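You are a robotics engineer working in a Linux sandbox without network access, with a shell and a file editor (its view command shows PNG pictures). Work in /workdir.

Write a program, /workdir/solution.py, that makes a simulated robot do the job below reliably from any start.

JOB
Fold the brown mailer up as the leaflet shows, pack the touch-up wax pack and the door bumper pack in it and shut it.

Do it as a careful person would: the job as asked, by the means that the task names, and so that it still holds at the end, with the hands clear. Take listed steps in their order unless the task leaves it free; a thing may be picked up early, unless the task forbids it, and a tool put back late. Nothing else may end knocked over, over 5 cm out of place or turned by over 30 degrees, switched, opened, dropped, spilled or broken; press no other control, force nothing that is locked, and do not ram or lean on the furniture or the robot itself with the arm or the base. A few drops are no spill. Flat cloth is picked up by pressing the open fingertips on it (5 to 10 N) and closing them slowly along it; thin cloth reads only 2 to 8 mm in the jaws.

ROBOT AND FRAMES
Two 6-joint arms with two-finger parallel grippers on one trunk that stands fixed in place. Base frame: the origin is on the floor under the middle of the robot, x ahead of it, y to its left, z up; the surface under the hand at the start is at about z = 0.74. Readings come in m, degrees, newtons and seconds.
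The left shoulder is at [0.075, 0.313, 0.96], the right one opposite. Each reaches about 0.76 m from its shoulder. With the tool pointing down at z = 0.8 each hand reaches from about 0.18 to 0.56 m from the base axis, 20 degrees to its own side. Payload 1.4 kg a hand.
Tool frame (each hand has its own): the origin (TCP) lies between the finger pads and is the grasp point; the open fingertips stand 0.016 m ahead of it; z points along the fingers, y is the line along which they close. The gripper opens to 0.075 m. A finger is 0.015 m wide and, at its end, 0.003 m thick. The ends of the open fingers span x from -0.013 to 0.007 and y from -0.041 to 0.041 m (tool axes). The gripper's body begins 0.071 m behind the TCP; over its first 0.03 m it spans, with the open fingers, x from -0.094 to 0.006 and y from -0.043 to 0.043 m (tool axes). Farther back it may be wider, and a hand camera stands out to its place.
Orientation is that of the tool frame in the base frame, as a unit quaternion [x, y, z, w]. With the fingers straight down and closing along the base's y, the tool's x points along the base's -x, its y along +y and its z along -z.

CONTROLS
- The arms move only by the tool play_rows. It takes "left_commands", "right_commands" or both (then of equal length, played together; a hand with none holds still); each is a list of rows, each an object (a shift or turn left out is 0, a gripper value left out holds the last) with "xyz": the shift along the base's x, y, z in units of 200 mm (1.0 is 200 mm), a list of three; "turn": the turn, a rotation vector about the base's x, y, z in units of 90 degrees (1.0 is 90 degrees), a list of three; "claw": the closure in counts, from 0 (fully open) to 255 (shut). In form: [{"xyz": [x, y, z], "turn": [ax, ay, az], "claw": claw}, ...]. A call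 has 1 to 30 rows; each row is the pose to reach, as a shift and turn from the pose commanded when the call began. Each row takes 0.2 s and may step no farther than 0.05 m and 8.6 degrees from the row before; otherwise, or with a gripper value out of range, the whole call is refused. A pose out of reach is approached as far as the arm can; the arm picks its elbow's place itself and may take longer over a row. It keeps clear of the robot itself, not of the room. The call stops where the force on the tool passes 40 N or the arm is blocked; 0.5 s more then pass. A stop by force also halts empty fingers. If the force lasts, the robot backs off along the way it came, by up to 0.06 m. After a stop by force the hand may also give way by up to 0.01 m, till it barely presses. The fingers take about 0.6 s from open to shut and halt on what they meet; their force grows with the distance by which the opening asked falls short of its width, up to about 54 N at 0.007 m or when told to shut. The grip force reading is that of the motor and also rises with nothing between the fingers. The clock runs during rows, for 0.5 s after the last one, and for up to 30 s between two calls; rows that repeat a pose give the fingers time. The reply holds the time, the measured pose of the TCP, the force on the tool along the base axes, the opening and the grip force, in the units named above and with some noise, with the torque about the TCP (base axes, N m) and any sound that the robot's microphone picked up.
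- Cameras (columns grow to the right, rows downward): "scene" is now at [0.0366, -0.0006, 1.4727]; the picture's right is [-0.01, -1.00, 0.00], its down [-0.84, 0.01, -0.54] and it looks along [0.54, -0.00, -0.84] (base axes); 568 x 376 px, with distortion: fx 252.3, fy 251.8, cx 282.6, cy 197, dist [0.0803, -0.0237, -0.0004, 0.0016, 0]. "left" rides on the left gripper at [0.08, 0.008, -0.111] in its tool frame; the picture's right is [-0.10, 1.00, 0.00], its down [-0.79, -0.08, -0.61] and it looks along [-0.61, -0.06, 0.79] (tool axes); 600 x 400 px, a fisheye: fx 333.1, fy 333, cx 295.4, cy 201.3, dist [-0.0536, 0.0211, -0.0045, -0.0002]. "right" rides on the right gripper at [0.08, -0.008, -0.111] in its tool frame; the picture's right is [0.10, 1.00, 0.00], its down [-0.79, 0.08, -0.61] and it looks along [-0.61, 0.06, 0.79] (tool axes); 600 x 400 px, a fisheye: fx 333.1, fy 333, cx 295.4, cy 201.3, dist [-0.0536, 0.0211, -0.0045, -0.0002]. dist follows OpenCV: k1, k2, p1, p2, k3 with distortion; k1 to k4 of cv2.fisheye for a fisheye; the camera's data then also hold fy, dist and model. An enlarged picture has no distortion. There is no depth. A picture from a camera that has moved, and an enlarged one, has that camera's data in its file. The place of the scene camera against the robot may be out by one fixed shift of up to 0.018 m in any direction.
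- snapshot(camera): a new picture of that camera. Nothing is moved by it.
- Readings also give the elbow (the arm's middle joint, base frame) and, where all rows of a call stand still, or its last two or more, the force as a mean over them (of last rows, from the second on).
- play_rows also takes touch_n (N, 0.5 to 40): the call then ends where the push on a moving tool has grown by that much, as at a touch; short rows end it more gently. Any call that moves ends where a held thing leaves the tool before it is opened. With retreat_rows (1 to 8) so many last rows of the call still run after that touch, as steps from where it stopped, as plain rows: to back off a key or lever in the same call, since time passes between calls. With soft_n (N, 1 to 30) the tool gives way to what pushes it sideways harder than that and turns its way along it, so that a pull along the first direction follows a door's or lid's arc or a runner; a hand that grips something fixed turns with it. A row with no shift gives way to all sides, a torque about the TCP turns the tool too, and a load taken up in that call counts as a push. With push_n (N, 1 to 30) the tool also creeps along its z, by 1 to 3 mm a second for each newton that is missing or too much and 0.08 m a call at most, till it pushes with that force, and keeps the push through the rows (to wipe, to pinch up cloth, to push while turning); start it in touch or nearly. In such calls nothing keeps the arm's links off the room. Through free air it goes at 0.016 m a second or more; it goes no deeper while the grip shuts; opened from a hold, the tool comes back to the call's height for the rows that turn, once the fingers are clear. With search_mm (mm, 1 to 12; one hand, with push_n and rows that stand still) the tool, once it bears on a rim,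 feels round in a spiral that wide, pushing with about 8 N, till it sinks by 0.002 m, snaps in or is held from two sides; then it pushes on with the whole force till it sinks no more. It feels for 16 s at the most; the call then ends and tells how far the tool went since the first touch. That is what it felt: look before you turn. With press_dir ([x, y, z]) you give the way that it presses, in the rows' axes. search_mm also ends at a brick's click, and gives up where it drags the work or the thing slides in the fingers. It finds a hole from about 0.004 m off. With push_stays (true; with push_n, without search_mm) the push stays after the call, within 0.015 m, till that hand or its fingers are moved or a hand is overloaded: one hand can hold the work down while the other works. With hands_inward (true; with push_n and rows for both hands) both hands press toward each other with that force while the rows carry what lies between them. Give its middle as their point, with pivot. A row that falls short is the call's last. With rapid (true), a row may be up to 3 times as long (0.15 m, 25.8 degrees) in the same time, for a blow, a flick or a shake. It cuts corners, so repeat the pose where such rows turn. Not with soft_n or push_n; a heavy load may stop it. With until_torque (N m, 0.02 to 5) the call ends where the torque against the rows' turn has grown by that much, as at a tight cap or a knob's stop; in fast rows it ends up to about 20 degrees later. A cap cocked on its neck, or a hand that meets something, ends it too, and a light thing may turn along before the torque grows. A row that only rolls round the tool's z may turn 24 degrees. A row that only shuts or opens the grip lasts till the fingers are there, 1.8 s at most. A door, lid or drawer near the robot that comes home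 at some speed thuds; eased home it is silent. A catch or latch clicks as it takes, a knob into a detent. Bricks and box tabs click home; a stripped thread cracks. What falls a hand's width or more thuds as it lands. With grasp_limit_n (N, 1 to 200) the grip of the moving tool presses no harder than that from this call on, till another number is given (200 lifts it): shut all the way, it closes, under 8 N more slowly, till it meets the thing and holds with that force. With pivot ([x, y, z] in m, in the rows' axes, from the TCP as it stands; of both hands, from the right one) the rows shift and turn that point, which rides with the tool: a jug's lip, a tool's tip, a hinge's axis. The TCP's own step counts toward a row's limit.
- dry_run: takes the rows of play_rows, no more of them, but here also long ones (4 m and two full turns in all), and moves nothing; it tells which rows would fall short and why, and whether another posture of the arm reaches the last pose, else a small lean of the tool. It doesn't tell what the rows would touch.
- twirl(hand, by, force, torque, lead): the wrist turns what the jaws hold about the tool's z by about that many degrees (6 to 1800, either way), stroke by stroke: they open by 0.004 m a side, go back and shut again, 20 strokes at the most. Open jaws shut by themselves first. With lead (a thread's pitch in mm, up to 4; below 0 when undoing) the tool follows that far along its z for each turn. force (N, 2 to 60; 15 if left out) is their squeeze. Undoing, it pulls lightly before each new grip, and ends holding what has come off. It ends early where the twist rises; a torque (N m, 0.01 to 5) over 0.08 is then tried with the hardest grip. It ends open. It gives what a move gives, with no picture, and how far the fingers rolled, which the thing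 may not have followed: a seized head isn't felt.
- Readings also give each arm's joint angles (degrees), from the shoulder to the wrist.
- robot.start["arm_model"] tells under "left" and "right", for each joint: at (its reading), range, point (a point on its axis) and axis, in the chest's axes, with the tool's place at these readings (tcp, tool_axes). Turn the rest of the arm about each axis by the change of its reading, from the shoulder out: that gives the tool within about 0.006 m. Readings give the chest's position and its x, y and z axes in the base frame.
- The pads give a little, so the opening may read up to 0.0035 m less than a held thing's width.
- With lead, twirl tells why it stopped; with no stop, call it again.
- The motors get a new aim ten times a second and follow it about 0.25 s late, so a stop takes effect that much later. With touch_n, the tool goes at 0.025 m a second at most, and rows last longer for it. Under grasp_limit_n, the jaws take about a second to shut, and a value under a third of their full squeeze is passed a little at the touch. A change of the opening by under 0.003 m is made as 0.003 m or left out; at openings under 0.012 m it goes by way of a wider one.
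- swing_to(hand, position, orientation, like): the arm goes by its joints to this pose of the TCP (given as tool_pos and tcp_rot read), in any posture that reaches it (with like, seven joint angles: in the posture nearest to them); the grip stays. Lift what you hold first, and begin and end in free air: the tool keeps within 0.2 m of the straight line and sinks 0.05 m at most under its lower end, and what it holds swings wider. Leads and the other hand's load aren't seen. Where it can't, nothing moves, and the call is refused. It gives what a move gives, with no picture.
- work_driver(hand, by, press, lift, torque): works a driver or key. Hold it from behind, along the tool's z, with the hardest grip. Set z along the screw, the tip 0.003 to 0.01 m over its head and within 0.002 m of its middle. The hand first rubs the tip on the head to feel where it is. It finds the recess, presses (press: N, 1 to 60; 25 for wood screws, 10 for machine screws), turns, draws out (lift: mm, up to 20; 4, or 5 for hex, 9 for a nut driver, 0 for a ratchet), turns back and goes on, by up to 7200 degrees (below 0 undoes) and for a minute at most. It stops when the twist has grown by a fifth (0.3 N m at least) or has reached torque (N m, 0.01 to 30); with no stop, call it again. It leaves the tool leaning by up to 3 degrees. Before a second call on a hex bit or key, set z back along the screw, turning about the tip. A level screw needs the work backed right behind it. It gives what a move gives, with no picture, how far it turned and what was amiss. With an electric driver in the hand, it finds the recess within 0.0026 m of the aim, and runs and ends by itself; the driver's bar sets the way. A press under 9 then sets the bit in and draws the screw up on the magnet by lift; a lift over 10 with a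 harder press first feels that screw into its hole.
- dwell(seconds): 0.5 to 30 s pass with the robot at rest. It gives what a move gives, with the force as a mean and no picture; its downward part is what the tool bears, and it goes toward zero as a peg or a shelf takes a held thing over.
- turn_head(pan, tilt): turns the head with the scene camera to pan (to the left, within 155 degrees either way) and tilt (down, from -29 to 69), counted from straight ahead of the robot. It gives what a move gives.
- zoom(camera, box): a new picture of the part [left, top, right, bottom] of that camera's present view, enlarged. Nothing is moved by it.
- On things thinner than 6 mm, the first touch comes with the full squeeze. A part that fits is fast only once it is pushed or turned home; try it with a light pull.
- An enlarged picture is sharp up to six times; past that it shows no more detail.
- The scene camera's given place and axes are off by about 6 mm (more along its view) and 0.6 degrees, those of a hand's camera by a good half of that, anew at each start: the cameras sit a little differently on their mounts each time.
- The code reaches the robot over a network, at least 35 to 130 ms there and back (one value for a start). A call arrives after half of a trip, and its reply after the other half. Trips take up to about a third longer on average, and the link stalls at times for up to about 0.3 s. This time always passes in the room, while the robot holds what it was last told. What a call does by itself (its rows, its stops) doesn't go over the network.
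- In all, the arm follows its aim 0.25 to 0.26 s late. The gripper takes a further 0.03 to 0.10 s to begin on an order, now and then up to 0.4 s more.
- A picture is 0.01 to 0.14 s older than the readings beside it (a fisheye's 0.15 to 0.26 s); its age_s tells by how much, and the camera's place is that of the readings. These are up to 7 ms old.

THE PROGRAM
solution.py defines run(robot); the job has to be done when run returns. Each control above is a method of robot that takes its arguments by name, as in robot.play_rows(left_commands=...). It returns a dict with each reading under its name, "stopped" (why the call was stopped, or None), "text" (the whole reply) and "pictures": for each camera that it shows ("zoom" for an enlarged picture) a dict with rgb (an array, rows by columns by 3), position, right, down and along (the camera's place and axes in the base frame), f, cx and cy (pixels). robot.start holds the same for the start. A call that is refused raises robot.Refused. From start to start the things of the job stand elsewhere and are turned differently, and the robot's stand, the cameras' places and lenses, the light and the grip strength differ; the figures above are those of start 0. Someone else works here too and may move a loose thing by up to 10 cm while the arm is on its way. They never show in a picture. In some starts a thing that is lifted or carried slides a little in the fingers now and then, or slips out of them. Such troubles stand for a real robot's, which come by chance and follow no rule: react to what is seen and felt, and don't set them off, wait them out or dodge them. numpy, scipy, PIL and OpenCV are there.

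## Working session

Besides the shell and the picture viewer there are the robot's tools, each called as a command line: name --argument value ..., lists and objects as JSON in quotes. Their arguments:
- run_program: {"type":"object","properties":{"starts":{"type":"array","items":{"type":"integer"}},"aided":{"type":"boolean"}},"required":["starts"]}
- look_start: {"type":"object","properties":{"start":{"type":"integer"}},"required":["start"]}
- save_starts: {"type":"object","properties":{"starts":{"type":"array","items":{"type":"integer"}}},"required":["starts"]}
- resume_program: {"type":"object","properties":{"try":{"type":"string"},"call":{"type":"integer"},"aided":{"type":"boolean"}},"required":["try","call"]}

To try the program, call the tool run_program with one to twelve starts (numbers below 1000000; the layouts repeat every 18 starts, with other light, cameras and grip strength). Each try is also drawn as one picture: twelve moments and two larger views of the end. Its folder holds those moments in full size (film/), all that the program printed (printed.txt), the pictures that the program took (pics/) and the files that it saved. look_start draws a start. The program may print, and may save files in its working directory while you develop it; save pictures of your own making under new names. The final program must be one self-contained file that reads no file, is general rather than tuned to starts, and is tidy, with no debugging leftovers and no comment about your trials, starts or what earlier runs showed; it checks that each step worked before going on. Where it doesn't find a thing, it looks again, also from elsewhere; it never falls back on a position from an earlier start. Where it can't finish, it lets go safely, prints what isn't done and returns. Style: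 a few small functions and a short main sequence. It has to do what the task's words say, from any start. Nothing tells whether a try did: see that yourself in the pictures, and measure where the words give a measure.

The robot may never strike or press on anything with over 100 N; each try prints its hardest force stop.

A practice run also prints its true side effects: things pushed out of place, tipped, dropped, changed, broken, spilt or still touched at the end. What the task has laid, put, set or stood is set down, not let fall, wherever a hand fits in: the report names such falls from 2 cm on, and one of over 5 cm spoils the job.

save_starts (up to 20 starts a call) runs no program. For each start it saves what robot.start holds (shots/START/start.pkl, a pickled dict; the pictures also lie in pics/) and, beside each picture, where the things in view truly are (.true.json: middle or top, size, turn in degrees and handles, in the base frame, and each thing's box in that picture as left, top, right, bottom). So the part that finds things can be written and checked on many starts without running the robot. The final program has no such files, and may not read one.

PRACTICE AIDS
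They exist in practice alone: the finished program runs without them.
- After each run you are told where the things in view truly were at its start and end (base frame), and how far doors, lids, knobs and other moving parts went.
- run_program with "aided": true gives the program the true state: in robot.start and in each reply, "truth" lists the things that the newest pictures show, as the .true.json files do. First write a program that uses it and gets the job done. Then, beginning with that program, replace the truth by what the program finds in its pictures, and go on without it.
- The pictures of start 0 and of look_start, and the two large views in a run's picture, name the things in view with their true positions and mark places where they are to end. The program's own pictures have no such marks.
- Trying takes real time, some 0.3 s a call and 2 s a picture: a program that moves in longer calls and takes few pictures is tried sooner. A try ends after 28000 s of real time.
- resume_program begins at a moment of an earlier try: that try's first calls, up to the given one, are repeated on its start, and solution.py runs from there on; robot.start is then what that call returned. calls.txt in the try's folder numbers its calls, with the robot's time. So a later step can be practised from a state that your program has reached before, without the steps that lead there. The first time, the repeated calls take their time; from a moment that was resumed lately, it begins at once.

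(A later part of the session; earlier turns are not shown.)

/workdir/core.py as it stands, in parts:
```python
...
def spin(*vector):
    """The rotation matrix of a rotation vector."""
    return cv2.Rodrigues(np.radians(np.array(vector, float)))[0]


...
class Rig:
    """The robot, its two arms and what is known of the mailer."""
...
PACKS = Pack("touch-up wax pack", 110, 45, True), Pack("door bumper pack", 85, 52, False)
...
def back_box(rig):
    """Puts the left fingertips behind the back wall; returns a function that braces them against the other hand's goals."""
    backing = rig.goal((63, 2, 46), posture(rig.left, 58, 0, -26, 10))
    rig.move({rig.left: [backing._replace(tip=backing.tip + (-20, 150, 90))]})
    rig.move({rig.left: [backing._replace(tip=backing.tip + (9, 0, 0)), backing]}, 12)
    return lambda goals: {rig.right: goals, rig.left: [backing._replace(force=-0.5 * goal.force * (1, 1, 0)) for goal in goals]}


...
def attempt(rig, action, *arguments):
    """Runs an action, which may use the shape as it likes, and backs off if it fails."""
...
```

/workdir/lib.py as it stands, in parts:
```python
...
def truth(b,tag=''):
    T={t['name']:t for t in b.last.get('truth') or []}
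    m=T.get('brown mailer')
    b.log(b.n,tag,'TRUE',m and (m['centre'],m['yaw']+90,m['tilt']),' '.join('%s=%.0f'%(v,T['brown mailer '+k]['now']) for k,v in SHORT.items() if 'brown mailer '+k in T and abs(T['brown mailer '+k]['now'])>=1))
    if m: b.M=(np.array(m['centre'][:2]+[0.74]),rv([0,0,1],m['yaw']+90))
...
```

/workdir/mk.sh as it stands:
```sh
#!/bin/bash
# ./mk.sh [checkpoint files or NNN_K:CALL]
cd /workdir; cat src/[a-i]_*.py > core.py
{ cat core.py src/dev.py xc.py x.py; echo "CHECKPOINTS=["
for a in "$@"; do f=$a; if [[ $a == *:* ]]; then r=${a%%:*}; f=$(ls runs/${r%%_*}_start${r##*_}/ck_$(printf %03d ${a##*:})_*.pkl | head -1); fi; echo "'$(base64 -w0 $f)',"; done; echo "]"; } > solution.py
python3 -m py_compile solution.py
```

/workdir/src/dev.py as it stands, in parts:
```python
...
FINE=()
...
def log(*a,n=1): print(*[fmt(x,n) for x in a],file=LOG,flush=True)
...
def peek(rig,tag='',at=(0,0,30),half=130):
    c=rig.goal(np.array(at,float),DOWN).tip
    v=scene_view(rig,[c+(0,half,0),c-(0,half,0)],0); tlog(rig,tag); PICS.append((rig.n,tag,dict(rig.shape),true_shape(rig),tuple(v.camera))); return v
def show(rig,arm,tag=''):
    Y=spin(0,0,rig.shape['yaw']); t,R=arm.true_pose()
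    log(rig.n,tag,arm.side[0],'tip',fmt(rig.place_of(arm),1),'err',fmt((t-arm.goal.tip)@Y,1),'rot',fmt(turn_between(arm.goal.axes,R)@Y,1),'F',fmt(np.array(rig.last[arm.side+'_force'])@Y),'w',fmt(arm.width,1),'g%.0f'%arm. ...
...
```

```bash
cd /workdir && cat src/c_arm.py; cat src/e_steps.py | head -120
```

```text
# ---------------------------------------------------------------- arms

Goal = namedtuple("Goal", "tip axes force jaws lever", defaults=(np.zeros(3), None, 0))
JOINTS = [0, 1, 3, 4, 5, 6]
TIP = 16.0
PALM = 87.0
OPEN = 75.0
DOWN = spin(0, 180, 0)
STIFFNESS = np.radians([80, 80, 80, 10, 10, 10])
FRICTION = np.array([0.27, 0.65, 0.53, 0.42, 0.42, 0.38])
MOST_GIVE = 17.5
FLEX = np.array([0.12, 0.12, 0.15, 0.3, 0.5, 0.5])


class Arm:
    """An arm's joints: what they read, how far that is off, and what to command so that the fingertips arrive."""

    def __init__(self, side, start):
        model, chest = start["arm_model"][side], np.array(start["chest axes"]).T
        self.side, self.sign = side, SIDES[side]
        self.home, self.limits = np.array(model["at"])[JOINTS], np.array(model["range"])[JOINTS]
        self.pivots = (np.array(model["point"])[JOINTS] @ chest.T + start["chest position"]) * 1e3
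        self.shafts = unit(np.array(model["axis"])[JOINTS] @ chest.T)
        self.axes = Rotation.from_matrix(chest @ np.array(model["tool_axes"]).T).as_matrix()
        self.tip = (chest @ model["tcp"] + start["chest position"]) * 1e3 + TIP * self.axes[:, 2]
        self.offsets, self.joints, self.jaws, self.tilt = np.zeros(6), self.home, OPEN, 0
        self.read(start)
        self.restart()

    def read(self, reply):
        self.read_axes = Rotation.from_quat(reply[f"{self.side}_tcp_rot"]).as_matrix()
        self.read_tip = np.array(reply[f"{self.side}_tool_pos"]) * 1e3 + TIP * self.read_axes[:, 2]
        self.joints = self.solve(self.read_tip, self.read_axes, np.array(reply[f"{self.side}_joint angles"])[JOINTS])
        self.width, self.squeeze = reply[f"{self.side}_grip_width"] * 1e3, reply[f"{self.side}_gripper_force"]

    def restart(self):
        """Takes the place where the arm stands as the one that it was sent to, which holds only roughly."""
        self.command, self.aim, self.drift = Goal(self.read_tip, self.read_axes), self.joints, np.zeros(6)
        self.goal, self.adrift = Goal(*self.true_pose()), True

    def chain(self, joints):
        """Fingertip, tool axes, and each joint's pivot and shaft."""
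        turn, shift, pivots, shafts = np.eye(3), np.zeros(3), [], []
        for pivot, shaft, angle in zip(self.pivots, self.shafts, joints - self.home):
            pivots.append(turn @ pivot + shift)
            shafts.append(turn @ shaft)
            turn = turn @ spin(*shaft * angle)
            shift = pivots[-1] - turn @ pivot
        return turn @ self.tip + shift, turn @ self.axes, np.array(pivots), np.array(shafts)

    def solve(self, tip, axes, joints):
        for _ in range(60):
            at, turned, pivots, shafts = self.chain(joints)
            miss = np.r_[tip - at, 4 * turn_between(turned, axes)]
            if np.linalg.norm(miss) < 0.02:
                break
            slopes = np.vstack([np.radians(np.cross(shafts, at - pivots)).T, 4 * shafts.T])
            step = np.linalg.solve(slopes.T @ slopes + 0.01 * np.eye(6), slopes.T @ miss)
            joints = joints + step * min(1, 15 / abs(step).max())
            joints[2] = max(joints[2], 28)
        return joints

    def reaches(self, tip, axes):
        """Whether the arm gets there with a bent elbow and no joint at its stop."""
        joints = self.solve(tip, axes, self.home)
        inside = (joints > self.limits[:, 0] + 8) & (joints < self.limits[:, 1] - 8)
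        return inside.all() and joints[2] > 48 and np.linalg.norm(self.chain(joints)[0] - tip) < 1

    def torques(self, joints, force, lever=0):
        """The joint torques (N m) that carry the arm's weight, and those that exert a force so far behind the fingertip."""
        tip, axes, pivots, shafts = self.chain(joints)
        centres = [pivots[0], *(pivots[1:4] + pivots[2:5]) / 2, pivots[5], tip + axes @ (-30, 0, -116)]
        weights = np.array([0, 9.8, 9.8, 3.9, 3.9, 7.8])
        moments = [weights[k:] @ (centres[k:] - pivots[k]) for k in range(6)]
        return ((shafts * np.cross(moments, (0, 0, 1))).sum(1) / 1e3,
                (shafts * np.cross(tip - lever * axes[:, 2] - pivots, force)).sum(1) / 1e3)

    def bend(self, joints):
        """By how much the true joint angles exceed those that are read."""
        return self.offsets - FLEX * self.torques(joints, np.zeros(3))[0]

    def true_pose(self, joints=None):
        joints = self.joints if joints is None else joints
        return self.chain(joints + self.bend(joints))[:2]

    def lead(self, goal):
        """The pose to command for a goal: ahead of it by the joints' friction and by the give under the force."""
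        bend = self.bend(self.aim)
        aim = self.solve(goal.tip, goal.axes, self.aim + bend) - bend
        self.drift = np.clip(self.drift + (aim - self.aim) / 0.1, -1, 1)
        self.aim, self.goal = aim, goal
        give = self.torques(aim, goal.force, goal.lever)[1] / STIFFNESS
        give *= MOST_GIVE / max(MOST_GIVE, np.linalg.norm(give @ self.chain(aim)[3]))
        return Goal(*self.chain(aim + self.drift * FRICTION + give)[:2], jaws=goal.jaws)

    def rows(self, commands):
        """The rows of one call that leads through the commanded poses."""
        (tip, axes, *_), self.command = self.command, commands[-1]
        rows = []
        for command in commands:
            shift = command.tip - tip - TIP * (command.axes - axes)[:, 2]
            rows.append({"xyz": (shift / 200).tolist(), "turn": (turn_between(axes, command.axes) / 90).tolist()})
            if command.jaws is not None:
                rows[-1]["claw"], self.jaws = int(round(255 * (1 - command.jaws / OPEN))), command.jaws
        return rows


def between(start, end, count):
    """Evenly spaced goals after start, up to end."""
    turn = turn_between(start.axes, end.axes)
    opening = end.jaws if start.jaws is None else start.jaws
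    return [Goal(start.tip + part * (end.tip - start.tip), spin(*part * turn) @ start.axes,
                 start.force + part * (end.force - start.force),
                 None if end.jaws is None else opening + part * (end.jaws - opening), end.lever)
            for part in np.arange(1, count + 1) / count]


def in_step(routes, pace, swing):
    """Goals along the arms' routes, as many for each, at most pace (mm) and swing (degrees) apart."""
    def rows_needed(start, end):
        way = np.linalg.norm(end.tip - start.tip) + 2 * np.linalg.norm(end.force - start.force)
        return int(np.ceil(max(1, way / pace, np.linalg.norm(turn_between(start.axes, end.axes)) / swing)))
    paths = {arm: [] for arm in routes}
    for leg in range(1, max(map(len, routes.values()))):
        ends = {arm: (route[min(leg, len(route)) - 1], route[min(leg, len(route) - 1)]) for arm, route in routes.items()}
        count = max(rows_needed(*pair) for pair in ends.values())
        for arm, pair in ends.items():
            paths[arm] += between(*pair, count)
    return paths


class Rig:
    """The robot, its two arms and what is known of the mailer."""

    def __init__(self, robot):
        self.robot = robot
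        self.arms = self.left, self.right = Arm("left", robot.start), Arm("right", robot.start)
        self.shape, self.clicks = {}, 0

    def call(self, name, **arguments):
        try:
            reply = getattr(self.robot, name)(**arguments)
        except self.robot.Refused as refusal:
            raise Trouble(f"{name} was refused ({refusal})") from refusal
        self.clicks += reply["text"].count("click")
        for arm in self.arms:
            if f"{arm.side}_tool_pos" in reply:
                arm.read(reply)
        return reply

    def move(self, routes, pace=30, **options):
        """Leads the arms through their goals together; it goes on after a slip or a row that falls just short."""
        paths = in_step({arm: [arm.goal, *route] for arm, route in routes.items()}, pace, min(5.5, pace / 2))
        paths = {arm: [*map(arm.lead, path)] for arm, path in paths.items()}
        resting = {arm: Goal(arm.read_tip, arm.read_axes) for arm in self.arms if arm not in routes}
        while any(paths.values()):
            paths = in_step({arm: [arm.command, *path] for arm, path in paths.items()}, 45, 8)
            reply = self.call("play_rows", **{f"{arm.side}_commands": arm.rows(path[:30]) for arm, path in paths.items()}, **options)
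            slipped = re.search(r"row (\d+).*left the tool", reply["stopped"] or "")
            short = re.search(r"(\w+) hand out of reach.*?row (\d+).*short by ([\d.]+) m and ([\d.]+) deg", reply["text"])
            if slipped:
                paths = {arm: paths.get(arm, [])[int(slipped[1]) - 1:] or [arm.command] for arm in self.arms}
                for arm in self.arms:
                    arm.command, arm.adrift = resting.get(arm, Goal(arm.read_tip, arm.read_axes)), True
            elif short and not reply["stopped"] and float(short[3]) < 0.016 and float(short[4]) < 8:
                for arm, path in paths.items():
                    arm.command, paths[arm] = path[int(short[2]) - 1], path[int(short[2]):]
                    if arm.side == short[1]:
                        arm.command, arm.adrift = Goal(arm.read_tip, arm.read_axes), True
            elif reply["stopped"] or "out of reach" in reply["text"]:
                for arm in self.arms if reply["stopped"] else routes:
                    arm.restart()
                raise Trouble(f"a move was cut short ({reply['stopped'] or 'out of reach'})")
            else:
                paths = {arm: path[30:] for arm, path in paths.items()}

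    def swing(self, arm, goal):
        """Sends an arm to a goal by its joints, after which its commanded pose is exactly known."""
        arm.aim = arm.home
        tip, axes = arm.lead(goal)[:2]
        reply = self.call("swing_to", hand=arm.side, position=((tip - TIP * axes[:, 2]) / 1e3).tolist(),
                          orientation=Rotation.from_matrix(axes).as_quat().tolist(), like=np.insert(arm.aim, 2, 0).tolist())
        arm.command, arm.adrift = Goal(tip, axes), False
        if reply["stopped"]:
            arm.restart()
            raise Trouble(f"a swing was cut short ({reply['stopped']})")

    def goal(self, tip, axes, force=(0, 0, 0), jaws=0):
        """A goal given in the mailer's frame."""
        yaw = spin(0, 0, self.shape["yaw"])
        return Goal(yaw @ tip + (self.shape["x"], self.shape["y"], TABLE), yaw @ axes, yaw @ force, jaws)

    def other(self, arm):
        return self.right if arm is self.left else self.left

    def place_of(self, arm):
        """Where an arm's fingertips are in the mailer's frame."""
        tip = arm.true_pose()[0]
        return (tip - (self.shape["x"], self.shape["y"], TABLE)) @ spin(0, 0, self.shape["yaw"])


def posture(arm, lean=0, pitch=0, turn=0, roll=0):
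    """Tool axes: the wrist pitched toward the robot, leaned out to its own side and then swung to the front.

    The gripper's bulky side faces away from the robot; a roll of 90 turns it toward the other arm.
    """
    return (spin(0, 0, arm.sign * turn) @ spin(-arm.sign * lean, 0, 0) @ spin(0, -pitch, 0) @ DOWN
            @ spin(0, 0, arm.sign * roll))


# ---------------------------------------------------------------- moving and holding the mailer

def on_table(shape, point):
    return spin(0, 0, shape["yaw"]) @ point + (shape["x"], shape["y"], TABLE)


def outreach(arm, tip):
    """How far a place is from an arm's shoulder, seen from above."""
    return np.linalg.norm((tip - arm.pivots[0])[:2])


def sliding_spots(rig, target):
    """A spot on the card for each hand: far apart, and in easy reach before and after the slide."""
    def strain(arm, spot):
        places = [on_table(shape, spot) for shape in (rig.shape, target)]
        return max(max(0, 3 * (280 - tip[0]), outreach(arm, tip) - 510, -arm.sign * tip[1]) for tip in places)
    spots = [(0, 195), (0, 125), (30, 125)] + ([(-88, 118), (88, 118), (185, 108)] if rig.shape["back wall"] < 10 else [])
    pairs = [(np.array([*a, CARD]), np.array([b[0], -b[1], CARD])) for a in spots for b in spots]
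    best = max(pairs, key=lambda pair: np.linalg.norm(pair[0] - pair[1]) - 5 * sum(map(strain, rig.arms, pair)))
    return dict(zip(rig.arms, best))


def slide(rig, target):
    """Presses a fingertip on either side of the mailer and slides it to the target x, y and yaw."""
    start, target = rig.shape, {**rig.shape, **target}
    stages = [{name: start[name] + part * (target[name] - start[name]) for name in ("x", "y", "yaw")}
              for part in np.linspace(0, 1, 7)]
    routes = {}
    for arm, spot in sliding_spots(rig, target).items():
        tips = [on_table(stage, spot) for stage in stages]
        pulls = 4 * unit(np.gradient(tips, axis=0)) - 8 * UP
        route = [(tips[0] + 70 * UP, 0 * UP), (tips[0] + 10 * UP, 0 * UP), (tips[0], -8 * UP), *zip(tips, pulls)]
        routes[arm] = [Goal(tip, posture(arm, 15, np.clip((outreach(arm, tip) - 400) / 6, 0, 25), -10), force, 0) for tip, force in route]
    rig.move({arm: route[:1] for arm, route in routes.items()})
    rig.move({arm: route[1:] for arm, route in routes.items()}, 7)
    let_go(rig, *rig.arms)


def let_go(rig, *arms, lift=90, opening=30):
    """Eases the fingertips' push off where they stand, opens them if they pinch, and draws them back."""
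    def route(arm):
        tip, axes, jaws = arm.true_pose()[0], arm.goal.axes, opening * (arm.width > 1)
        return [Goal(tip, axes, -5 * UP), *[Goal(tip + 2 * UP, axes, jaws=jaws)] * 3, Goal(tip - lift * axes[:, 2], axes)]
    rig.move({arm: route(arm) for arm in arms}, 12)


def hold(rig, arm, spot, axes, force=(0, 0, -20)):
    """Presses the card to the table with a fingertip."""
    rig.move({arm: [rig.goal((*spot, 110), axes)]})
    rig.move({arm: [rig.goal((*spot, 14), axes)]}, 15)
    rig.move({arm: [rig.goal((*spot, CARD), axes, push) for push in (0 * UP, -8 * UP, force)]}, 4)


def on_flap(rig, name, angle, reach, along, behind=0):
    """In the mailer's frame: the point so far from a flap's crease, along it and behind it, with the flap at an angle."""
    _, hinge, outward, _ = PANELS[name]
    axes, origin = panel_frames({**rig.shape, name: angle, "x": 0, "y": 0, "yaw": 0})[name]
    return origin + axes @ (hinge + reach * outward + along * abs(outward[[1, 0, 2]]) - behind * UP) - TABLE * UP


def pad_goal(rig, point, axes, toward, force=(0, 0, 0), jaws=40):
    """A goal that puts one finger's end at a point, with the other finger toward the given side of it."""
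    return rig.goal(point + axes[:, 1] * np.sign(axes[:, 1] @ toward) * jaws / 2, axes, force, abs(jaws))


def pry(rig, arm, name, width, along, axes, force, rise):
    """Lifts a flat flap's edge by the friction of a finger's pad till it stays ajar, then gets the pad under it."""
    inward, edge = -PANELS[name].outward, on_flap(rig, name, 0, width, along, CARD / 2)

    def pad(point, push=(0, 0, 0)):
        return pad_goal(rig, point, axes, inward, push)

    def missed():
        return (arm.true_pose()[0] - arm.goal.tip) @ spin(0, 0, rig.shape["yaw"])

    def landing(push):
        return [pad(edge - 9 * inward + 10 * UP), pad(edge - 9 * inward, -2.5 * UP), pad(edge, push * inward - 2.5 * UP)]

    def lifted(angle):
        radial, rising = cos(angle) * inward - sin(angle) * UP, sin(angle) * inward + cos(angle) * UP
        return pad(edge + width * (inward - radial) + give * radial, force * (radial + min(0.5, angle / 30) * rising))
    rig.move({arm: [pad(edge - 12 * inward + 70 * UP)]})
    rig.move({arm: [pad(edge - 12 * inward + 12 * UP), pad(edge - 12 * inward - 4 * UP, -4 * UP)]}, 6)
    edge[2] += missed()[2] - 4
    rig.move({arm: landing(force)}, 6)
    start, give = rig.place_of(arm), missed() @ inward
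    for arc in (3, 10, 20), (28,), (36,), (44,), (52,):
        rig.move({arm: [*map(lifted, arc)]}, 4)
        if rig.place_of(arm)[2] - start[2] > rise:
            break
    rig.call("dwell", seconds=4)
    rig.move({arm: [pad(edge - 10 * inward + 20 * UP), *landing(2)]}, 6)


def push_goal(rig, name, angle, reach, along, behind, axes, force, jaws=0):
    """A goal that pushes a flap shut: with the closed fingers, or with the pad of the trailing one if they are open."""
    point, beyond = (on_flap(rig, name, angle, reach, along, depth) for depth in (behind, behind - 1))
    return pad_goal(rig, point, axes, -PANELS[name].outward, force * (beyond - point), jaws)


def rim_goal(rig, name, angle, width, along, axes, force, overlap=16):
    """A goal that pushes a flap shut with the pad of one open finger, which reaches so far past the flap's edge."""
    edge, face, beyond = (on_flap(rig, name, angle, width - back, along, depth) for back, depth in ((0, 1.5), (overlap, 1.5), (0, 0.5)))
    point = edge + overlap * axes[:, 2] if axes[:, 2] @ (beyond - edge) < 0 else face
    point[2] = max(point[2], 11)
    return pad_goal(rig, point, axes, -PANELS[name].outward, force * (beyond - edge), 26)


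def push_along(rig, arm, route, force, most):
    """Follows goals whose forces are of unit size, pushing as hard as it takes; the holding hand braces against it."""
    holder, held = rig.other(arm), rig.other(arm).goal
    for goal in route:
        for _ in range(3):
            brace = held._replace(force=held.force - 0.6 * force * goal.force * (1, 1, 0))
            rig.move({arm: [goal._replace(force=force * goal.force)], holder: [brace]}, 8)
            lag, spare = (goal.tip - arm.true_pose()[0]) @ goal.force, most - force
            force = np.clip(force + lag / 4 + most / 20, 0, most)
            if lag < 5 or spare < 0.5:
```

```bash
cd /workdir && cat > x.py <<'E'
STOP='none'; PEEK={}; FINE=('F','B','rt','ri','ro','lt','li','lo')
def packlog(rig,tag):
    peek(rig,tag,(0,0,40),150)
    m=rig.truth['brown mailer']; yaw=(m['yaw']+270)%360-180
    for p in PACKS:
        t=rig.truth.get(p.name)
        if t: log('    ',p.name,(np.array(t['centre'])-m['centre'])*1e3@spin(0,0,yaw),t['yaw']-yaw,t.get('tilt'))
_move2=Rig.move
def move2(rig,routes,*a,**k):
    _move2(rig,routes,*a,**k)
    f=traceback.extract_stack()[-2]; packlog(rig,'%s:%d'%(f.name,f.lineno))
def experiment(rig):
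    Rig.move=move2
    attempt(rig,fold_tuck)
E
./mk.sh 115_49:450
```

```text
(no output)
```

resume_program --try "115_start49" --call 450 --aided true

```text
start 49: the program ran to its end; ended at 1018 s after 21 calls; force stops 0; side effects: none; picture: runs/116_start49/film.png
truly, at the start (base frame, m): brown mailer middle [0.36, -0.082, 0.741], turned -80.0 degrees; touch-up wax pack middle [0.491, 0.249, 0.749], turned 37.0 degrees; brown mailer inside top [0.364, -0.081, 0.743], turned -80.0 degrees; door bumper pack middle [0.507, -0.299, 0.749], turned 75.0 degrees; brown mailer right inner wall middle [0.392, -0.273, 0.741], turned to 0.0 degrees (shut 90.0, open 0.0); brown mailer left inner wall middle [0.328, 0.109, 0.741], turned to 0.0 degrees (shut 90.0, open 0.0); brown mailer right wall top middle [0.386, -0.24, 0.741], turned to 0.0 degrees (shut 90.0, open 0.0); brown mailer right front ear middle [0.294, -0.21, 0.741], turned to -0.0 degrees (shut 90.0, open 0.0); black bar pull middle [0.531, 0.75, 0.825], turned -95.0 degrees; brown mailer left wall top middle [0.333, 0.076, 0.741], turned to 0.0 degrees (shut 90.0, open 0.0); brown mailer right outer wall middle [0.381, -0.205, 0.741], turned to -0.0 degrees (shut 90.0, open 0.0); cabinet hinge carton middle [0.37, 0.83, 0.832], turned 180.0 degrees; brown mailer left outer wall middle [0.339, 0.041, 0.741], turned to -0.0 degrees (shut 90.0, open 0.0)
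truly, at the end (base frame, m): brown mailer middle [0.371, 0.002, 0.741], turned -78.0 degrees; touch-up wax pack middle [0.372, 0.011, 0.752], turned -77.0 degrees; brown mailer inside top [0.375, 0.003, 0.743], turned -78.0 degrees; door bumper pack middle [0.379, -0.006, 0.77], turned 103.0 degrees; brown mailer left lid wing middle [0.384, 0.089, 0.859], turned to 89.6 degrees (shut 90.0, open 0.0); brown mailer lid middle [0.424, 0.014, 0.859], turned to 2.4 degrees (shut 90.0, open 0.0); brown mailer left back ear middle [0.382, 0.097, 0.772], turned to 89.5 degrees (shut 90.0, open 0.0); brown mailer left wall top middle [0.352, 0.09, 0.804], turned to 93.7 degrees (shut 90.0, open 0.0); brown mailer back wall middle [0.426, 0.014, 0.773], turned to 89.7 degrees (shut 90.0, open 0.0); brown mailer left inner wall middle [0.352, 0.086, 0.773], turned to 85.7 degrees (shut 90.0, open 0.0); brown mailer left outer wall middle [0.351, 0.093, 0.773], turned to 89.6 degrees (shut 90.0, open 0.0); brown mailer tuck flap middle [0.402, 0.009, 0.932], turned to 47.5 degrees (shut 90.0, open 0.0); brown mailer right lid wing middle [0.419, -0.071, 0.859], turned to 90.8 degrees (shut 90.0, open 0.0); brown mailer left front ear middle [0.321, 0.083, 0.772], turned to 89.5 degrees (shut 90.0, open 0.0); brown mailer right wall top middle [0.39, -0.086, 0.805], turned to 84.0 degrees (shut 90.0, open 0.0); brown mailer front wall middle [0.316, -0.01, 0.773], turned to 89.9 degrees (shut 90.0, open 0.0)
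truly, parts that move: brown mailer right inner wall turns from 90 (shut) to 0 (open) degrees: 0 at the start, 0 to 110.1 on the way, 95.3 at the end; brown mailer left inner wall turns from 90 (shut) to 0 (open) degrees: 0 at the start, 0 to 101.8 on the way, 85.7 at the end; brown mailer right wall top turns from 90 (shut) to 0 (open) degrees: 0 at the start, -0.1 to 90.7 on the way, 84 at the end; brown mailer right front ear turns from 90 (shut) to 0 (open) degrees: -0 at the start, -12.9 to 146.4 on the way, 89.5 at the end; brown mailer left wall top turns from 90 (shut) to 0 (open) degrees: 0 at the start, -0.1 to 99.4 on the way, 93.7 at the end; brown mailer right outer wall turns from 90 (shut) to 0 (open) degrees: -0 at the start, -0.3 to 94.3 on the way, 89.6 at the end; brown mailer left outer wall turns from 90 (shut) to 0 (open) degrees: -0 at the start, -0 to 90.4 on the way, 89.6 at the end; brown mailer right back ear turns from 90 (shut) to 0 (open) degrees: 0 at the start, -5.1 to 145 on the way, 89.5 at the end
```

```bash
cd /workdir && grep -v TRUE runs/116_start49/log.txt | cut -c1-160; grep -n "pack" runs/116_start49/printed.txt | cut -c1-300 | head; grep -rl -i "someone\|moved by" runs/115_*/printed.txt runs/109_*/printed.txt | head
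```

```text
time gap 0.0 True
== 450_fold_tuck
451 move2:1707 l tip 75.6 153.2 134.5 err -0.3 0.4 -1.5 rot 0.1 -0.5 0.1 F -7 -0 -0 w 0.0 g24
     touch-up wax pack 2.8 8.6 11.0 -90.0 0
     door bumper pack 6.2 -9.5 29.0 91.0 0
453 move2:1707 l tip 62.0 3.3 40.2 err -1.0 1.3 -5.8 rot 0.2 0.3 0.0 F 8 -2 -3 w 0.0 g24
     touch-up wax pack 3.6 7.4 11.0 -89.0 0
     door bumper pack 7.1 -9.7 29.0 91.0 0
455 move2:1707 r tip 51.0 -78.0 246.9 err 0.4 -0.4 -1.3 rot -0.1 0.1 -0.1 F -9 1 -4 w 44.9 g0
     touch-up wax pack 3.7 7.3 11.0 -90.0 0
     door bumper pack 7.0 -9.8 29.0 90.0 0
457 move2:1707 r tip 51.7 -24.1 202.0 err -1.0 -0.1 -1.3 rot -0.1 0.2 -0.2 F -5 -2 -1 w 44.9 g0
     touch-up wax pack 2.8 7.6 11.0 -90.0 0
     door bumper pack 7.0 -9.8 29.0 90.0 0
459 move2:1707 r tip 51.9 -24.6 201.5 err -0.8 -0.6 -1.9 rot -0.2 0.2 -0.3 F -5 0 0 w 9.4 g0
     touch-up wax pack 2.8 7.6 11.0 -90.0 0
     door bumper pack 7.0 -9.8 29.0 90.0 0
461 move2:1707 r tip 50.9 -24.8 200.9 err -1.8 -0.8 -2.4 rot -0.2 0.6 -0.2 F -5 -0 2 w 2.3 g32
     touch-up wax pack 2.8 8.6 11.0 -90.0 0
     door bumper pack 6.2 -9.5 29.0 91.0 0
463 move2:1707 r tip 32.6 -25.4 183.5 err 3.2 -1.4 4.5 rot 0.5 -0.5 -0.8 F -0 -1 6 w 2.3 g32
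463 move2:1707 l tip 62.4 2.2 41.0 err -0.6 0.2 -5.0 rot 0.1 -0.2 0.2 F 3 -1 -1 w 0.0 g24
     touch-up wax pack 3.6 7.4 11.0 -90.0 5
     door bumper pack 9.1 -10.1 28.0 90.0 5
466 move2:1707 r tip 37.9 -25.7 194.7 err 1.1 -1.7 0.9 rot 0.1 -0.5 -0.3 F 2 1 0 w 2.3 g32
466 move2:1707 l tip 62.4 2.2 41.7 err -0.6 0.2 -4.3 rot 0.3 -0.2 0.1 F -2 1 -0 w 0.0 g24
     touch-up wax pack 3.8 8.4 10.0 -90.0 3
     door bumper pack 8.1 -9.9 28.0 91.0 3
468 move2:1707 r tip -4.4 -94.5 234.1 err 0.7 0.1 0.7 rot -0.1 -0.5 -0.1 F 5 1 1 w 30.4 g0
     touch-up wax pack 2.8 8.6 11.0 -90.0 0
     door bumper pack 7.1 -9.7 29.0 91.0 0
470 move2:1707 l tip 92.2 64.4 85.8 err -0.5 1.4 -2.6 rot 0.3 0.1 -0.1 F -8 1 -0 w 0.0 g23
     touch-up wax pack 2.8 8.6 11.0 -89.0 0
     door bumper pack 6.2 -9.5 29.0 91.0 0
```

```bash
cd /workdir && cat > x.py <<'E'
STOP='none'; PEEK={}; FINE=('F','B','rt','ri','ro','lt','li','lo')
def packlog(rig,tag):
    peek(rig,tag,(0,0,40),150)
    m=rig.truth['brown mailer']; yaw=(m['yaw']+270)%360-180
    for p in PACKS:
        t=rig.truth.get(p.name)
        if t: log('    ',p.name,(np.array(t['centre'])-m['centre'])*1e3@spin(0,0,yaw),t['yaw']-yaw,t.get('tilt'))
def experiment(rig):
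    packlog(rig,'now')
E
./mk.sh 115_49:450
```

```text
(no output)
```

resume_program --try "115_start49" --call 458 --aided true

```text
start 49: the program ran to its end; ended at 1011 s after 1 calls; force stops 0; side effects: care box back is still touched; care box flap is still touched; picture: runs/117_start49/film.png
truly, at the start (base frame, m): brown mailer middle [0.36, -0.082, 0.741], turned -80.0 degrees; touch-up wax pack middle [0.491, 0.249, 0.749], turned 37.0 degrees; brown mailer inside top [0.364, -0.081, 0.743], turned -80.0 degrees; door bumper pack middle [0.507, -0.299, 0.749], turned 75.0 degrees; brown mailer right inner wall middle [0.392, -0.273, 0.741], turned to 0.0 degrees (shut 90.0, open 0.0); brown mailer left inner wall middle [0.328, 0.109, 0.741], turned to 0.0 degrees (shut 90.0, open 0.0); brown mailer right wall top middle [0.386, -0.24, 0.741], turned to 0.0 degrees (shut 90.0, open 0.0); brown mailer right front ear middle [0.294, -0.21, 0.741], turned to -0.0 degrees (shut 90.0, open 0.0); black bar pull middle [0.531, 0.75, 0.825], turned -95.0 degrees; brown mailer left wall top middle [0.333, 0.076, 0.741], turned to 0.0 degrees (shut 90.0, open 0.0); brown mailer right outer wall middle [0.381, -0.205, 0.741], turned to -0.0 degrees (shut 90.0, open 0.0); cabinet hinge carton middle [0.37, 0.83, 0.832], turned 180.0 degrees; brown mailer left outer wall middle [0.339, 0.041, 0.741], turned to -0.0 degrees (shut 90.0, open 0.0)
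truly, at the end (base frame, m): brown mailer middle [0.369, 0.001, 0.747], turned -78.0 degrees; touch-up wax pack middle [0.39, 0.011, 0.756], turned -71.0 degrees; brown mailer inside top [0.373, 0.002, 0.748], turned -78.0 degrees; door bumper pack middle [0.345, -0.002, 0.77], turned 102.0 degrees; brown mailer back wall middle [0.428, 0.013, 0.773], turned to 89.7 degrees (shut 90.0, open 0.0); brown mailer tuck flap middle [0.409, 0.01, 0.918], turned to 83.7 degrees (shut 90.0, open 0.0); brown mailer lid middle [0.434, 0.015, 0.859], turned to 3.2 degrees (shut 90.0, open 0.0); brown mailer right lid wing middle [0.427, -0.07, 0.861], turned to 90.8 degrees (shut 90.0, open 0.0); brown mailer left inner wall middle [0.355, 0.087, 0.779], turned to 85.7 degrees (shut 90.0, open 0.0); brown mailer left wall top middle [0.357, 0.091, 0.81], turned to 93.7 degrees (shut 90.0, open 0.0); brown mailer left lid wing middle [0.394, 0.091, 0.861], turned to 89.6 degrees (shut 90.0, open 0.0); brown mailer left outer wall middle [0.354, 0.094, 0.779], turned to 89.6 degrees (shut 90.0, open 0.0); brown mailer right wall top middle [0.393, -0.086, 0.81], turned to 84.0 degrees (shut 90.0, open 0.0); brown mailer right inner wall middle [0.39, -0.083, 0.78], turned to 95.3 degrees (shut 90.0, open 0.0); brown mailer left front ear middle [0.323, 0.084, 0.781], turned to 89.5 degrees (shut 90.0, open 0.0); brown mailer front wall middle [0.317, -0.009, 0.784], turned to 89.7 degrees (shut 90.0, open 0.0)
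truly, parts that move: brown mailer right inner wall turns from 90 (shut) to 0 (open) degrees: 0 at the start, 0 to 95.3 on the way, 95.3 at the end; brown mailer left inner wall turns from 90 (shut) to 0 (open) degrees: 0 at the start, 0 to 85.7 on the way, 85.7 at the end; brown mailer right wall top turns from 90 (shut) to 0 (open) degrees: 0 at the start, 0 to 84 on the way, 84 at the end; brown mailer right front ear turns from 90 (shut) to 0 (open) degrees: -0 at the start, -0 to -0 on the way, -0 at the end; brown mailer left wall top turns from 90 (shut) to 0 (open) degrees: 0 at the start, 0 to 93.7 on the way, 93.7 at the end; brown mailer right outer wall turns from 90 (shut) to 0 (open) degrees: -0 at the start, -0 to 89.6 on the way, 89.6 at the end; brown mailer left outer wall turns from 90 (shut) to 0 (open) degrees: -0 at the start, -0 to 89.6 on the way, 89.6 at the end; brown mailer left lid wing turns from 90 (shut) to 0 (open) degrees: 89.6 at the start, 89.6 to 89.6 on the way, 89.6 at the end
```

```bash
cd /workdir; cat runs/117_start49/log.txt | cut -c1-200
```

```text
time gap 31.0 True
451 now TRUE 369 1 12 tilt 6 z 747.0 F=89.7 B=89.7 lfe=90 lo=89.6 lt=93.7 li=85.7 rt=84.0 ri=95.3 L=3 lw=90 rw=91 T=84
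     touch-up wax pack 22.6 5.4 9.0 -83.0 6
     door bumper pack -24.1 2.1 23.0 90.0 14
```

resume_program --try "115_start49" --call 456 --aided true

```text
start 49: the program ran to its end; ended at 997 s after 1 calls; force stops 0; side effects: care box back is still touched; care box flap is still touched; picture: runs/118_start49/film.png
truly, at the start (base frame, m): brown mailer middle [0.36, -0.082, 0.741], turned -80.0 degrees; touch-up wax pack middle [0.491, 0.249, 0.749], turned 37.0 degrees; brown mailer inside top [0.364, -0.081, 0.743], turned -80.0 degrees; door bumper pack middle [0.507, -0.299, 0.749], turned 75.0 degrees; brown mailer right inner wall middle [0.392, -0.273, 0.741], turned to 0.0 degrees (shut 90.0, open 0.0); brown mailer left inner wall middle [0.328, 0.109, 0.741], turned to 0.0 degrees (shut 90.0, open 0.0); brown mailer right wall top middle [0.386, -0.24, 0.741], turned to 0.0 degrees (shut 90.0, open 0.0); brown mailer right front ear middle [0.294, -0.21, 0.741], turned to -0.0 degrees (shut 90.0, open 0.0); black bar pull middle [0.531, 0.75, 0.825], turned -95.0 degrees; brown mailer left wall top middle [0.333, 0.076, 0.741], turned to 0.0 degrees (shut 90.0, open 0.0); brown mailer right outer wall middle [0.381, -0.205, 0.741], turned to -0.0 degrees (shut 90.0, open 0.0); cabinet hinge carton middle [0.37, 0.83, 0.832], turned 180.0 degrees; brown mailer left outer wall middle [0.339, 0.041, 0.741], turned to -0.0 degrees (shut 90.0, open 0.0)
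truly, at the end (base frame, m): brown mailer middle [0.371, 0.001, 0.742], turned -78.0 degrees; touch-up wax pack middle [0.39, 0.01, 0.752], turned -71.0 degrees; brown mailer inside top [0.375, 0.002, 0.743], turned -78.0 degrees; door bumper pack middle [0.344, -0.003, 0.762], turned 103.0 degrees; brown mailer back wall middle [0.426, 0.013, 0.773], turned to 89.9 degrees (shut 90.0, open 0.0); brown mailer tuck flap middle [0.426, 0.012, 0.942], turned to 2.4 degrees (shut 90.0, open 0.0); brown mailer lid middle [0.427, 0.013, 0.859], turned to 0.6 degrees (shut 90.0, open 0.0); brown mailer left inner wall middle [0.353, 0.085, 0.774], turned to 85.7 degrees (shut 90.0, open 0.0); brown mailer left wall top middle [0.352, 0.089, 0.805], turned to 93.7 degrees (shut 90.0, open 0.0); brown mailer left lid wing middle [0.387, 0.088, 0.86], turned to 89.6 degrees (shut 90.0, open 0.0); brown mailer left outer wall middle [0.351, 0.092, 0.774], turned to 89.6 degrees (shut 90.0, open 0.0); brown mailer right lid wing middle [0.421, -0.072, 0.86], turned to 90.8 degrees (shut 90.0, open 0.0); brown mailer right back ear middle [0.421, -0.081, 0.772], turned to 89.5 degrees (shut 90.0, open 0.0); brown mailer left front ear middle [0.321, 0.082, 0.773], turned to 89.5 degrees (shut 90.0, open 0.0); brown mailer right inner wall middle [0.389, -0.084, 0.775], turned to 95.3 degrees (shut 90.0, open 0.0); brown mailer front wall middle [0.315, -0.011, 0.774], turned to 89.7 degrees (shut 90.0, open 0.0)
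truly, parts that move: brown mailer right inner wall turns from 90 (shut) to 0 (open) degrees: 0 at the start, 0 to 95.3 on the way, 95.3 at the end; brown mailer left inner wall turns from 90 (shut) to 0 (open) degrees: 0 at the start, 0 to 85.7 on the way, 85.7 at the end; brown mailer right wall top turns from 90 (shut) to 0 (open) degrees: 0 at the start, 0 to 84 on the way, 84 at the end; brown mailer right front ear turns from 90 (shut) to 0 (open) degrees: -0 at the start, -0 to -0 on the way, -0 at the end; brown mailer left wall top turns from 90 (shut) to 0 (open) degrees: 0 at the start, 0 to 93.7 on the way, 93.7 at the end; brown mailer right outer wall turns from 90 (shut) to 0 (open) degrees: -0 at the start, -0 to 89.6 on the way, 89.6 at the end; brown mailer left outer wall turns from 90 (shut) to 0 (open) degrees: -0 at the start, -0 to 89.6 on the way, 89.6 at the end; brown mailer left lid wing turns from 90 (shut) to 0 (open) degrees: 89.6 at the start, 89.6 to 89.6 on the way, 89.6 at the end
```

```bash
cd /workdir; cat runs/118_start49/log.txt | cut -c1-200
```

```text
time gap 16.9 True
451 now TRUE 371 1 12 tilt 1 z 742.0 F=89.7 B=89.9 lfe=90 lo=89.6 lt=93.7 li=85.7 rt=84.0 ri=95.3 lw=90 rw=91 T=2
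     touch-up wax pack 20.5 4.9 10.0 -83.0 1
     door bumper pack -27.2 1.7 20.0 91.0 19
```

resume_program --try "115_start49" --call 452 --aided true

```text
start 49: the program ran to its end; ended at 987 s after 1 calls; force stops 0; side effects: none; picture: runs/119_start49/film.png
truly, at the start (base frame, m): brown mailer middle [0.36, -0.082, 0.741], turned -80.0 degrees; touch-up wax pack middle [0.491, 0.249, 0.749], turned 37.0 degrees; brown mailer inside top [0.364, -0.081, 0.743], turned -80.0 degrees; door bumper pack middle [0.507, -0.299, 0.749], turned 75.0 degrees; brown mailer right inner wall middle [0.392, -0.273, 0.741], turned to 0.0 degrees (shut 90.0, open 0.0); brown mailer left inner wall middle [0.328, 0.109, 0.741], turned to 0.0 degrees (shut 90.0, open 0.0); brown mailer right wall top middle [0.386, -0.24, 0.741], turned to 0.0 degrees (shut 90.0, open 0.0); brown mailer right front ear middle [0.294, -0.21, 0.741], turned to -0.0 degrees (shut 90.0, open 0.0); black bar pull middle [0.531, 0.75, 0.825], turned -95.0 degrees; brown mailer left wall top middle [0.333, 0.076, 0.741], turned to 0.0 degrees (shut 90.0, open 0.0); brown mailer right outer wall middle [0.381, -0.205, 0.741], turned to -0.0 degrees (shut 90.0, open 0.0); cabinet hinge carton middle [0.37, 0.83, 0.832], turned 180.0 degrees; brown mailer left outer wall middle [0.339, 0.041, 0.741], turned to -0.0 degrees (shut 90.0, open 0.0)
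truly, at the end (base frame, m): brown mailer middle [0.367, 0.0, 0.741], turned -78.0 degrees; touch-up wax pack middle [0.387, 0.01, 0.752], turned -71.0 degrees; brown mailer inside top [0.371, 0.001, 0.743], turned -78.0 degrees; door bumper pack middle [0.34, -0.003, 0.762], turned 102.0 degrees; brown mailer back wall middle [0.423, 0.012, 0.773], turned to 90.0 degrees (shut 90.0, open 0.0); brown mailer lid middle [0.42, 0.011, 0.859], turned to 2.9 degrees (shut 90.0, open 0.0); brown mailer left inner wall middle [0.35, 0.085, 0.773], turned to 85.7 degrees (shut 90.0, open 0.0); brown mailer left wall top middle [0.349, 0.088, 0.804], turned to 93.7 degrees (shut 90.0, open 0.0); brown mailer left lid wing middle [0.38, 0.087, 0.859], turned to 89.6 degrees (shut 90.0, open 0.0); brown mailer left outer wall middle [0.348, 0.092, 0.773], turned to 89.6 degrees (shut 90.0, open 0.0); brown mailer left front ear middle [0.318, 0.082, 0.772], turned to 89.5 degrees (shut 90.0, open 0.0); brown mailer right inner wall middle [0.385, -0.084, 0.774], turned to 95.3 degrees (shut 90.0, open 0.0); brown mailer right lid wing middle [0.414, -0.073, 0.859], turned to 90.8 degrees (shut 90.0, open 0.0); brown mailer right wall top middle [0.386, -0.088, 0.805], turned to 84.0 degrees (shut 90.0, open 0.0); brown mailer front wall middle [0.312, -0.012, 0.773], turned to 89.7 degrees (shut 90.0, open 0.0); brown mailer right outer wall middle [0.387, -0.091, 0.773], turned to 89.6 degrees (shut 90.0, open 0.0)
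truly, parts that move: brown mailer right inner wall turns from 90 (shut) to 0 (open) degrees: 0 at the start, 0 to 95.3 on the way, 95.3 at the end; brown mailer left inner wall turns from 90 (shut) to 0 (open) degrees: 0 at the start, 0 to 85.7 on the way, 85.7 at the end; brown mailer right wall top turns from 90 (shut) to 0 (open) degrees: 0 at the start, 0 to 84 on the way, 84 at the end; brown mailer right front ear turns from 90 (shut) to 0 (open) degrees: -0 at the start, -0 to -0 on the way, -0 at the end; brown mailer left wall top turns from 90 (shut) to 0 (open) degrees: 0 at the start, 0 to 93.7 on the way, 93.7 at the end; brown mailer right outer wall turns from 90 (shut) to 0 (open) degrees: -0 at the start, -0 to 89.6 on the way, 89.6 at the end; brown mailer left outer wall turns from 90 (shut) to 0 (open) degrees: -0 at the start, -0 to 89.6 on the way, 89.6 at the end; brown mailer left lid wing turns from 90 (shut) to 0 (open) degrees: 89.6 at the start, 89.6 to 89.6 on the way, 89.6 at the end
```

```bash
cd /workdir; cat runs/119_start49/log.txt | cut -c1-200
```

```text
time gap 7.2 True
451 now TRUE 367 0 12  F=89.7 B=90.0 lfe=90 lo=89.6 lt=93.7 li=85.7 ro=89.6 rt=84.0 ri=95.3 L=3 lw=90 rw=91
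     touch-up wax pack 21.6 5.6 11.0 -83.0 0
     door bumper pack -27.0 2.7 20.0 90.0 19
```

resume_program --try "115_start49" --call 451 --aided true

```text
start 49: the program ran to its end; ended at 983 s after 1 calls; force stops 0; side effects: none; picture: runs/120_start49/film.png
truly, at the start (base frame, m): brown mailer middle [0.36, -0.082, 0.741], turned -80.0 degrees; touch-up wax pack middle [0.491, 0.249, 0.749], turned 37.0 degrees; brown mailer inside top [0.364, -0.081, 0.743], turned -80.0 degrees; door bumper pack middle [0.507, -0.299, 0.749], turned 75.0 degrees; brown mailer right inner wall middle [0.392, -0.273, 0.741], turned to 0.0 degrees (shut 90.0, open 0.0); brown mailer left inner wall middle [0.328, 0.109, 0.741], turned to 0.0 degrees (shut 90.0, open 0.0); brown mailer right wall top middle [0.386, -0.24, 0.741], turned to 0.0 degrees (shut 90.0, open 0.0); brown mailer right front ear middle [0.294, -0.21, 0.741], turned to -0.0 degrees (shut 90.0, open 0.0); black bar pull middle [0.531, 0.75, 0.825], turned -95.0 degrees; brown mailer left wall top middle [0.333, 0.076, 0.741], turned to 0.0 degrees (shut 90.0, open 0.0); brown mailer right outer wall middle [0.381, -0.205, 0.741], turned to -0.0 degrees (shut 90.0, open 0.0); cabinet hinge carton middle [0.37, 0.83, 0.832], turned 180.0 degrees; brown mailer left outer wall middle [0.339, 0.041, 0.741], turned to -0.0 degrees (shut 90.0, open 0.0)
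truly, at the end (base frame, m): brown mailer middle [0.375, 0.001, 0.741], turned -78.0 degrees; touch-up wax pack middle [0.376, 0.01, 0.752], turned -78.0 degrees; brown mailer inside top [0.379, 0.002, 0.743], turned -78.0 degrees; door bumper pack middle [0.383, -0.007, 0.77], turned 103.0 degrees; brown mailer left lid wing middle [0.388, 0.088, 0.859], turned to 89.6 degrees (shut 90.0, open 0.0); brown mailer left wall top middle [0.356, 0.089, 0.804], turned to 93.7 degrees (shut 90.0, open 0.0); brown mailer left outer wall middle [0.355, 0.093, 0.773], turned to 89.6 degrees (shut 90.0, open 0.0); brown mailer left inner wall middle [0.357, 0.086, 0.773], turned to 85.6 degrees (shut 90.0, open 0.0); brown mailer lid middle [0.428, 0.013, 0.859], turned to 2.9 degrees (shut 90.0, open 0.0); brown mailer left front ear middle [0.325, 0.083, 0.772], turned to 89.5 degrees (shut 90.0, open 0.0); brown mailer tuck flap middle [0.425, 0.012, 0.942], turned to -0.0 degrees (shut 90.0, open 0.0); brown mailer back wall middle [0.43, 0.013, 0.773], turned to 89.5 degrees (shut 90.0, open 0.0); brown mailer front wall middle [0.32, -0.011, 0.773], turned to 89.9 degrees (shut 90.0, open 0.0); brown mailer right lid wing middle [0.423, -0.072, 0.859], turned to 90.9 degrees (shut 90.0, open 0.0); brown mailer right wall top middle [0.394, -0.087, 0.805], turned to 84.0 degrees (shut 90.0, open 0.0); brown mailer right inner wall middle [0.393, -0.083, 0.774], turned to 95.3 degrees (shut 90.0, open 0.0)
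truly, parts that move: brown mailer right inner wall turns from 90 (shut) to 0 (open) degrees: 0 at the start, 0 to 95.3 on the way, 95.3 at the end; brown mailer left inner wall turns from 90 (shut) to 0 (open) degrees: 0 at the start, 0 to 85.6 on the way, 85.6 at the end; brown mailer right wall top turns from 90 (shut) to 0 (open) degrees: 0 at the start, 0 to 84 on the way, 84 at the end; brown mailer right front ear turns from 90 (shut) to 0 (open) degrees: -0 at the start, -0 to -0 on the way, -0 at the end; brown mailer left wall top turns from 90 (shut) to 0 (open) degrees: 0 at the start, 0 to 93.7 on the way, 93.7 at the end; brown mailer right outer wall turns from 90 (shut) to 0 (open) degrees: -0 at the start, -0 to 89.6 on the way, 89.6 at the end; brown mailer left outer wall turns from 90 (shut) to 0 (open) degrees: -0 at the start, -0 to 89.6 on the way, 89.6 at the end; brown mailer left lid wing turns from 90 (shut) to 0 (open) degrees: 89.6 at the start, 89.6 to 89.6 on the way, 89.6 at the end
```

```bash
cd /workdir; cat runs/120_start49/log.txt | cut -c1-200; cat runs/115_start49/printed.txt | cut -c1-400 | tail -12
```

```text
time gap 3.5 True
451 now TRUE 375 1 12  F=89.9 B=89.5 lfe=90 lo=89.6 lt=93.7 li=85.6 rt=84.0 ri=95.3 L=3 lw=90 rw=91
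     touch-up wax pack 2.8 8.6 11.0 -90.0 0
     door bumper pack 6.2 -9.5 29.0 91.0 0
```

```bash
cd /workdir && cat > x.py <<'E'
STOP='none'; PEEK={}; FINE=('F','B','rt','ri','ro','lt','li','lo')
KEEP=99
def packlog(rig,tag):
    peek(rig,tag,(0,0,40),150)
    m=rig.truth['brown mailer']; yaw=(m['yaw']+270)%360-180
    for p in PACKS:
        t=rig.truth.get(p.name)
        if t: log('    ',p.name,(np.array(t['centre'])-m['centre'])*1e3@spin(0,0,yaw),t['yaw']-yaw,t.get('tilt'))
class Fake:
    def __init__(s,r): s.r=r; s.n=0; s.Refused=r.Refused
    def play_rows(s,**k):
        s.n+=1
        if s.n==1: return {'stopped':None,**s.r.start,'text':''}
        log('rows',len(k['left_commands']))
        return s.r.play_rows(left_commands=k['left_commands'][:KEEP])
    def __getattr__(s,n): return getattr(s.r,n)
def experiment(rig):
    rig.robot=Fake(rig.robot)
    back_box(rig); show(rig,rig.left)
    packlog(rig,'now')
E
./mk.sh 115_49:450
```

```text
(no output)
```

resume_program --try "115_start49" --call 451 --aided true

```text
start 49: the program ran to its end; ended at 987 s after 2 calls; force stops 0; side effects: care box back is still touched; picture: runs/121_start49/film.png
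truly, at the start (base frame, m): brown mailer middle [0.36, -0.082, 0.741], turned -80.0 degrees; touch-up wax pack middle [0.491, 0.249, 0.749], turned 37.0 degrees; brown mailer inside top [0.364, -0.081, 0.743], turned -80.0 degrees; door bumper pack middle [0.507, -0.299, 0.749], turned 75.0 degrees; brown mailer right inner wall middle [0.392, -0.273, 0.741], turned to 0.0 degrees (shut 90.0, open 0.0); brown mailer left inner wall middle [0.328, 0.109, 0.741], turned to 0.0 degrees (shut 90.0, open 0.0); brown mailer right wall top middle [0.386, -0.24, 0.741], turned to 0.0 degrees (shut 90.0, open 0.0); brown mailer right front ear middle [0.294, -0.21, 0.741], turned to -0.0 degrees (shut 90.0, open 0.0); black bar pull middle [0.531, 0.75, 0.825], turned -95.0 degrees; brown mailer left wall top middle [0.333, 0.076, 0.741], turned to 0.0 degrees (shut 90.0, open 0.0); brown mailer right outer wall middle [0.381, -0.205, 0.741], turned to -0.0 degrees (shut 90.0, open 0.0); cabinet hinge carton middle [0.37, 0.83, 0.832], turned 180.0 degrees; brown mailer left outer wall middle [0.339, 0.041, 0.741], turned to -0.0 degrees (shut 90.0, open 0.0)
truly, at the end (base frame, m): brown mailer middle [0.372, 0.001, 0.741], turned -77.0 degrees; touch-up wax pack middle [0.373, 0.009, 0.752], turned -77.0 degrees; brown mailer inside top [0.376, 0.002, 0.743], turned -77.0 degrees; door bumper pack middle [0.38, -0.007, 0.77], turned 103.0 degrees; brown mailer back wall middle [0.427, 0.013, 0.773], turned to 89.8 degrees (shut 90.0, open 0.0); brown mailer lid middle [0.425, 0.012, 0.859], turned to 2.9 degrees (shut 90.0, open 0.0); brown mailer left inner wall middle [0.353, 0.085, 0.773], turned to 85.7 degrees (shut 90.0, open 0.0); brown mailer left wall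 top middle [0.353, 0.089, 0.804], turned to 93.7 degrees (shut 90.0, open 0.0); brown mailer left lid wing middle [0.385, 0.088, 0.859], turned to 89.6 degrees (shut 90.0, open 0.0); brown mailer left outer wall middle [0.352, 0.092, 0.773], turned to 89.6 degrees (shut 90.0, open 0.0); brown mailer left front ear middle [0.322, 0.082, 0.772], turned to 89.5 degrees (shut 90.0, open 0.0); brown mailer right inner wall middle [0.391, -0.084, 0.774], turned to 95.3 degrees (shut 90.0, open 0.0); brown mailer front wall middle [0.317, -0.012, 0.773], turned to 89.9 degrees (shut 90.0, open 0.0); brown mailer right lid wing middle [0.42, -0.072, 0.859], turned to 90.9 degrees (shut 90.0, open 0.0); brown mailer right wall top middle [0.392, -0.087, 0.805], turned to 84.0 degrees (shut 90.0, open 0.0); brown mailer right outer wall middle [0.392, -0.091, 0.773], turned to 89.6 degrees (shut 90.0, open 0.0)
truly, parts that move: brown mailer right inner wall turns from 90 (shut) to 0 (open) degrees: 0 at the start, 0 to 95.3 on the way, 95.3 at the end; brown mailer left inner wall turns from 90 (shut) to 0 (open) degrees: 0 at the start, 0 to 85.7 on the way, 85.7 at the end; brown mailer right wall top turns from 90 (shut) to 0 (open) degrees: 0 at the start, 0 to 84 on the way, 84 at the end; brown mailer right front ear turns from 90 (shut) to 0 (open) degrees: -0 at the start, -0 to -0 on the way, -0 at the end; brown mailer left wall top turns from 90 (shut) to 0 (open) degrees: 0 at the start, 0 to 93.7 on the way, 93.7 at the end; brown mailer right outer wall turns from 90 (shut) to 0 (open) degrees: -0 at the start, -0 to 89.6 on the way, 89.6 at the end; brown mailer left outer wall turns from 90 (shut) to 0 (open) degrees: -0 at the start, -0 to 89.6 on the way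, 89.6 at the end; brown mailer left lid wing turns from 90 (shut) to 0 (open) degrees: 89.6 at the start, 89.6 to 89.6 on the way, 89.6 at the end
```

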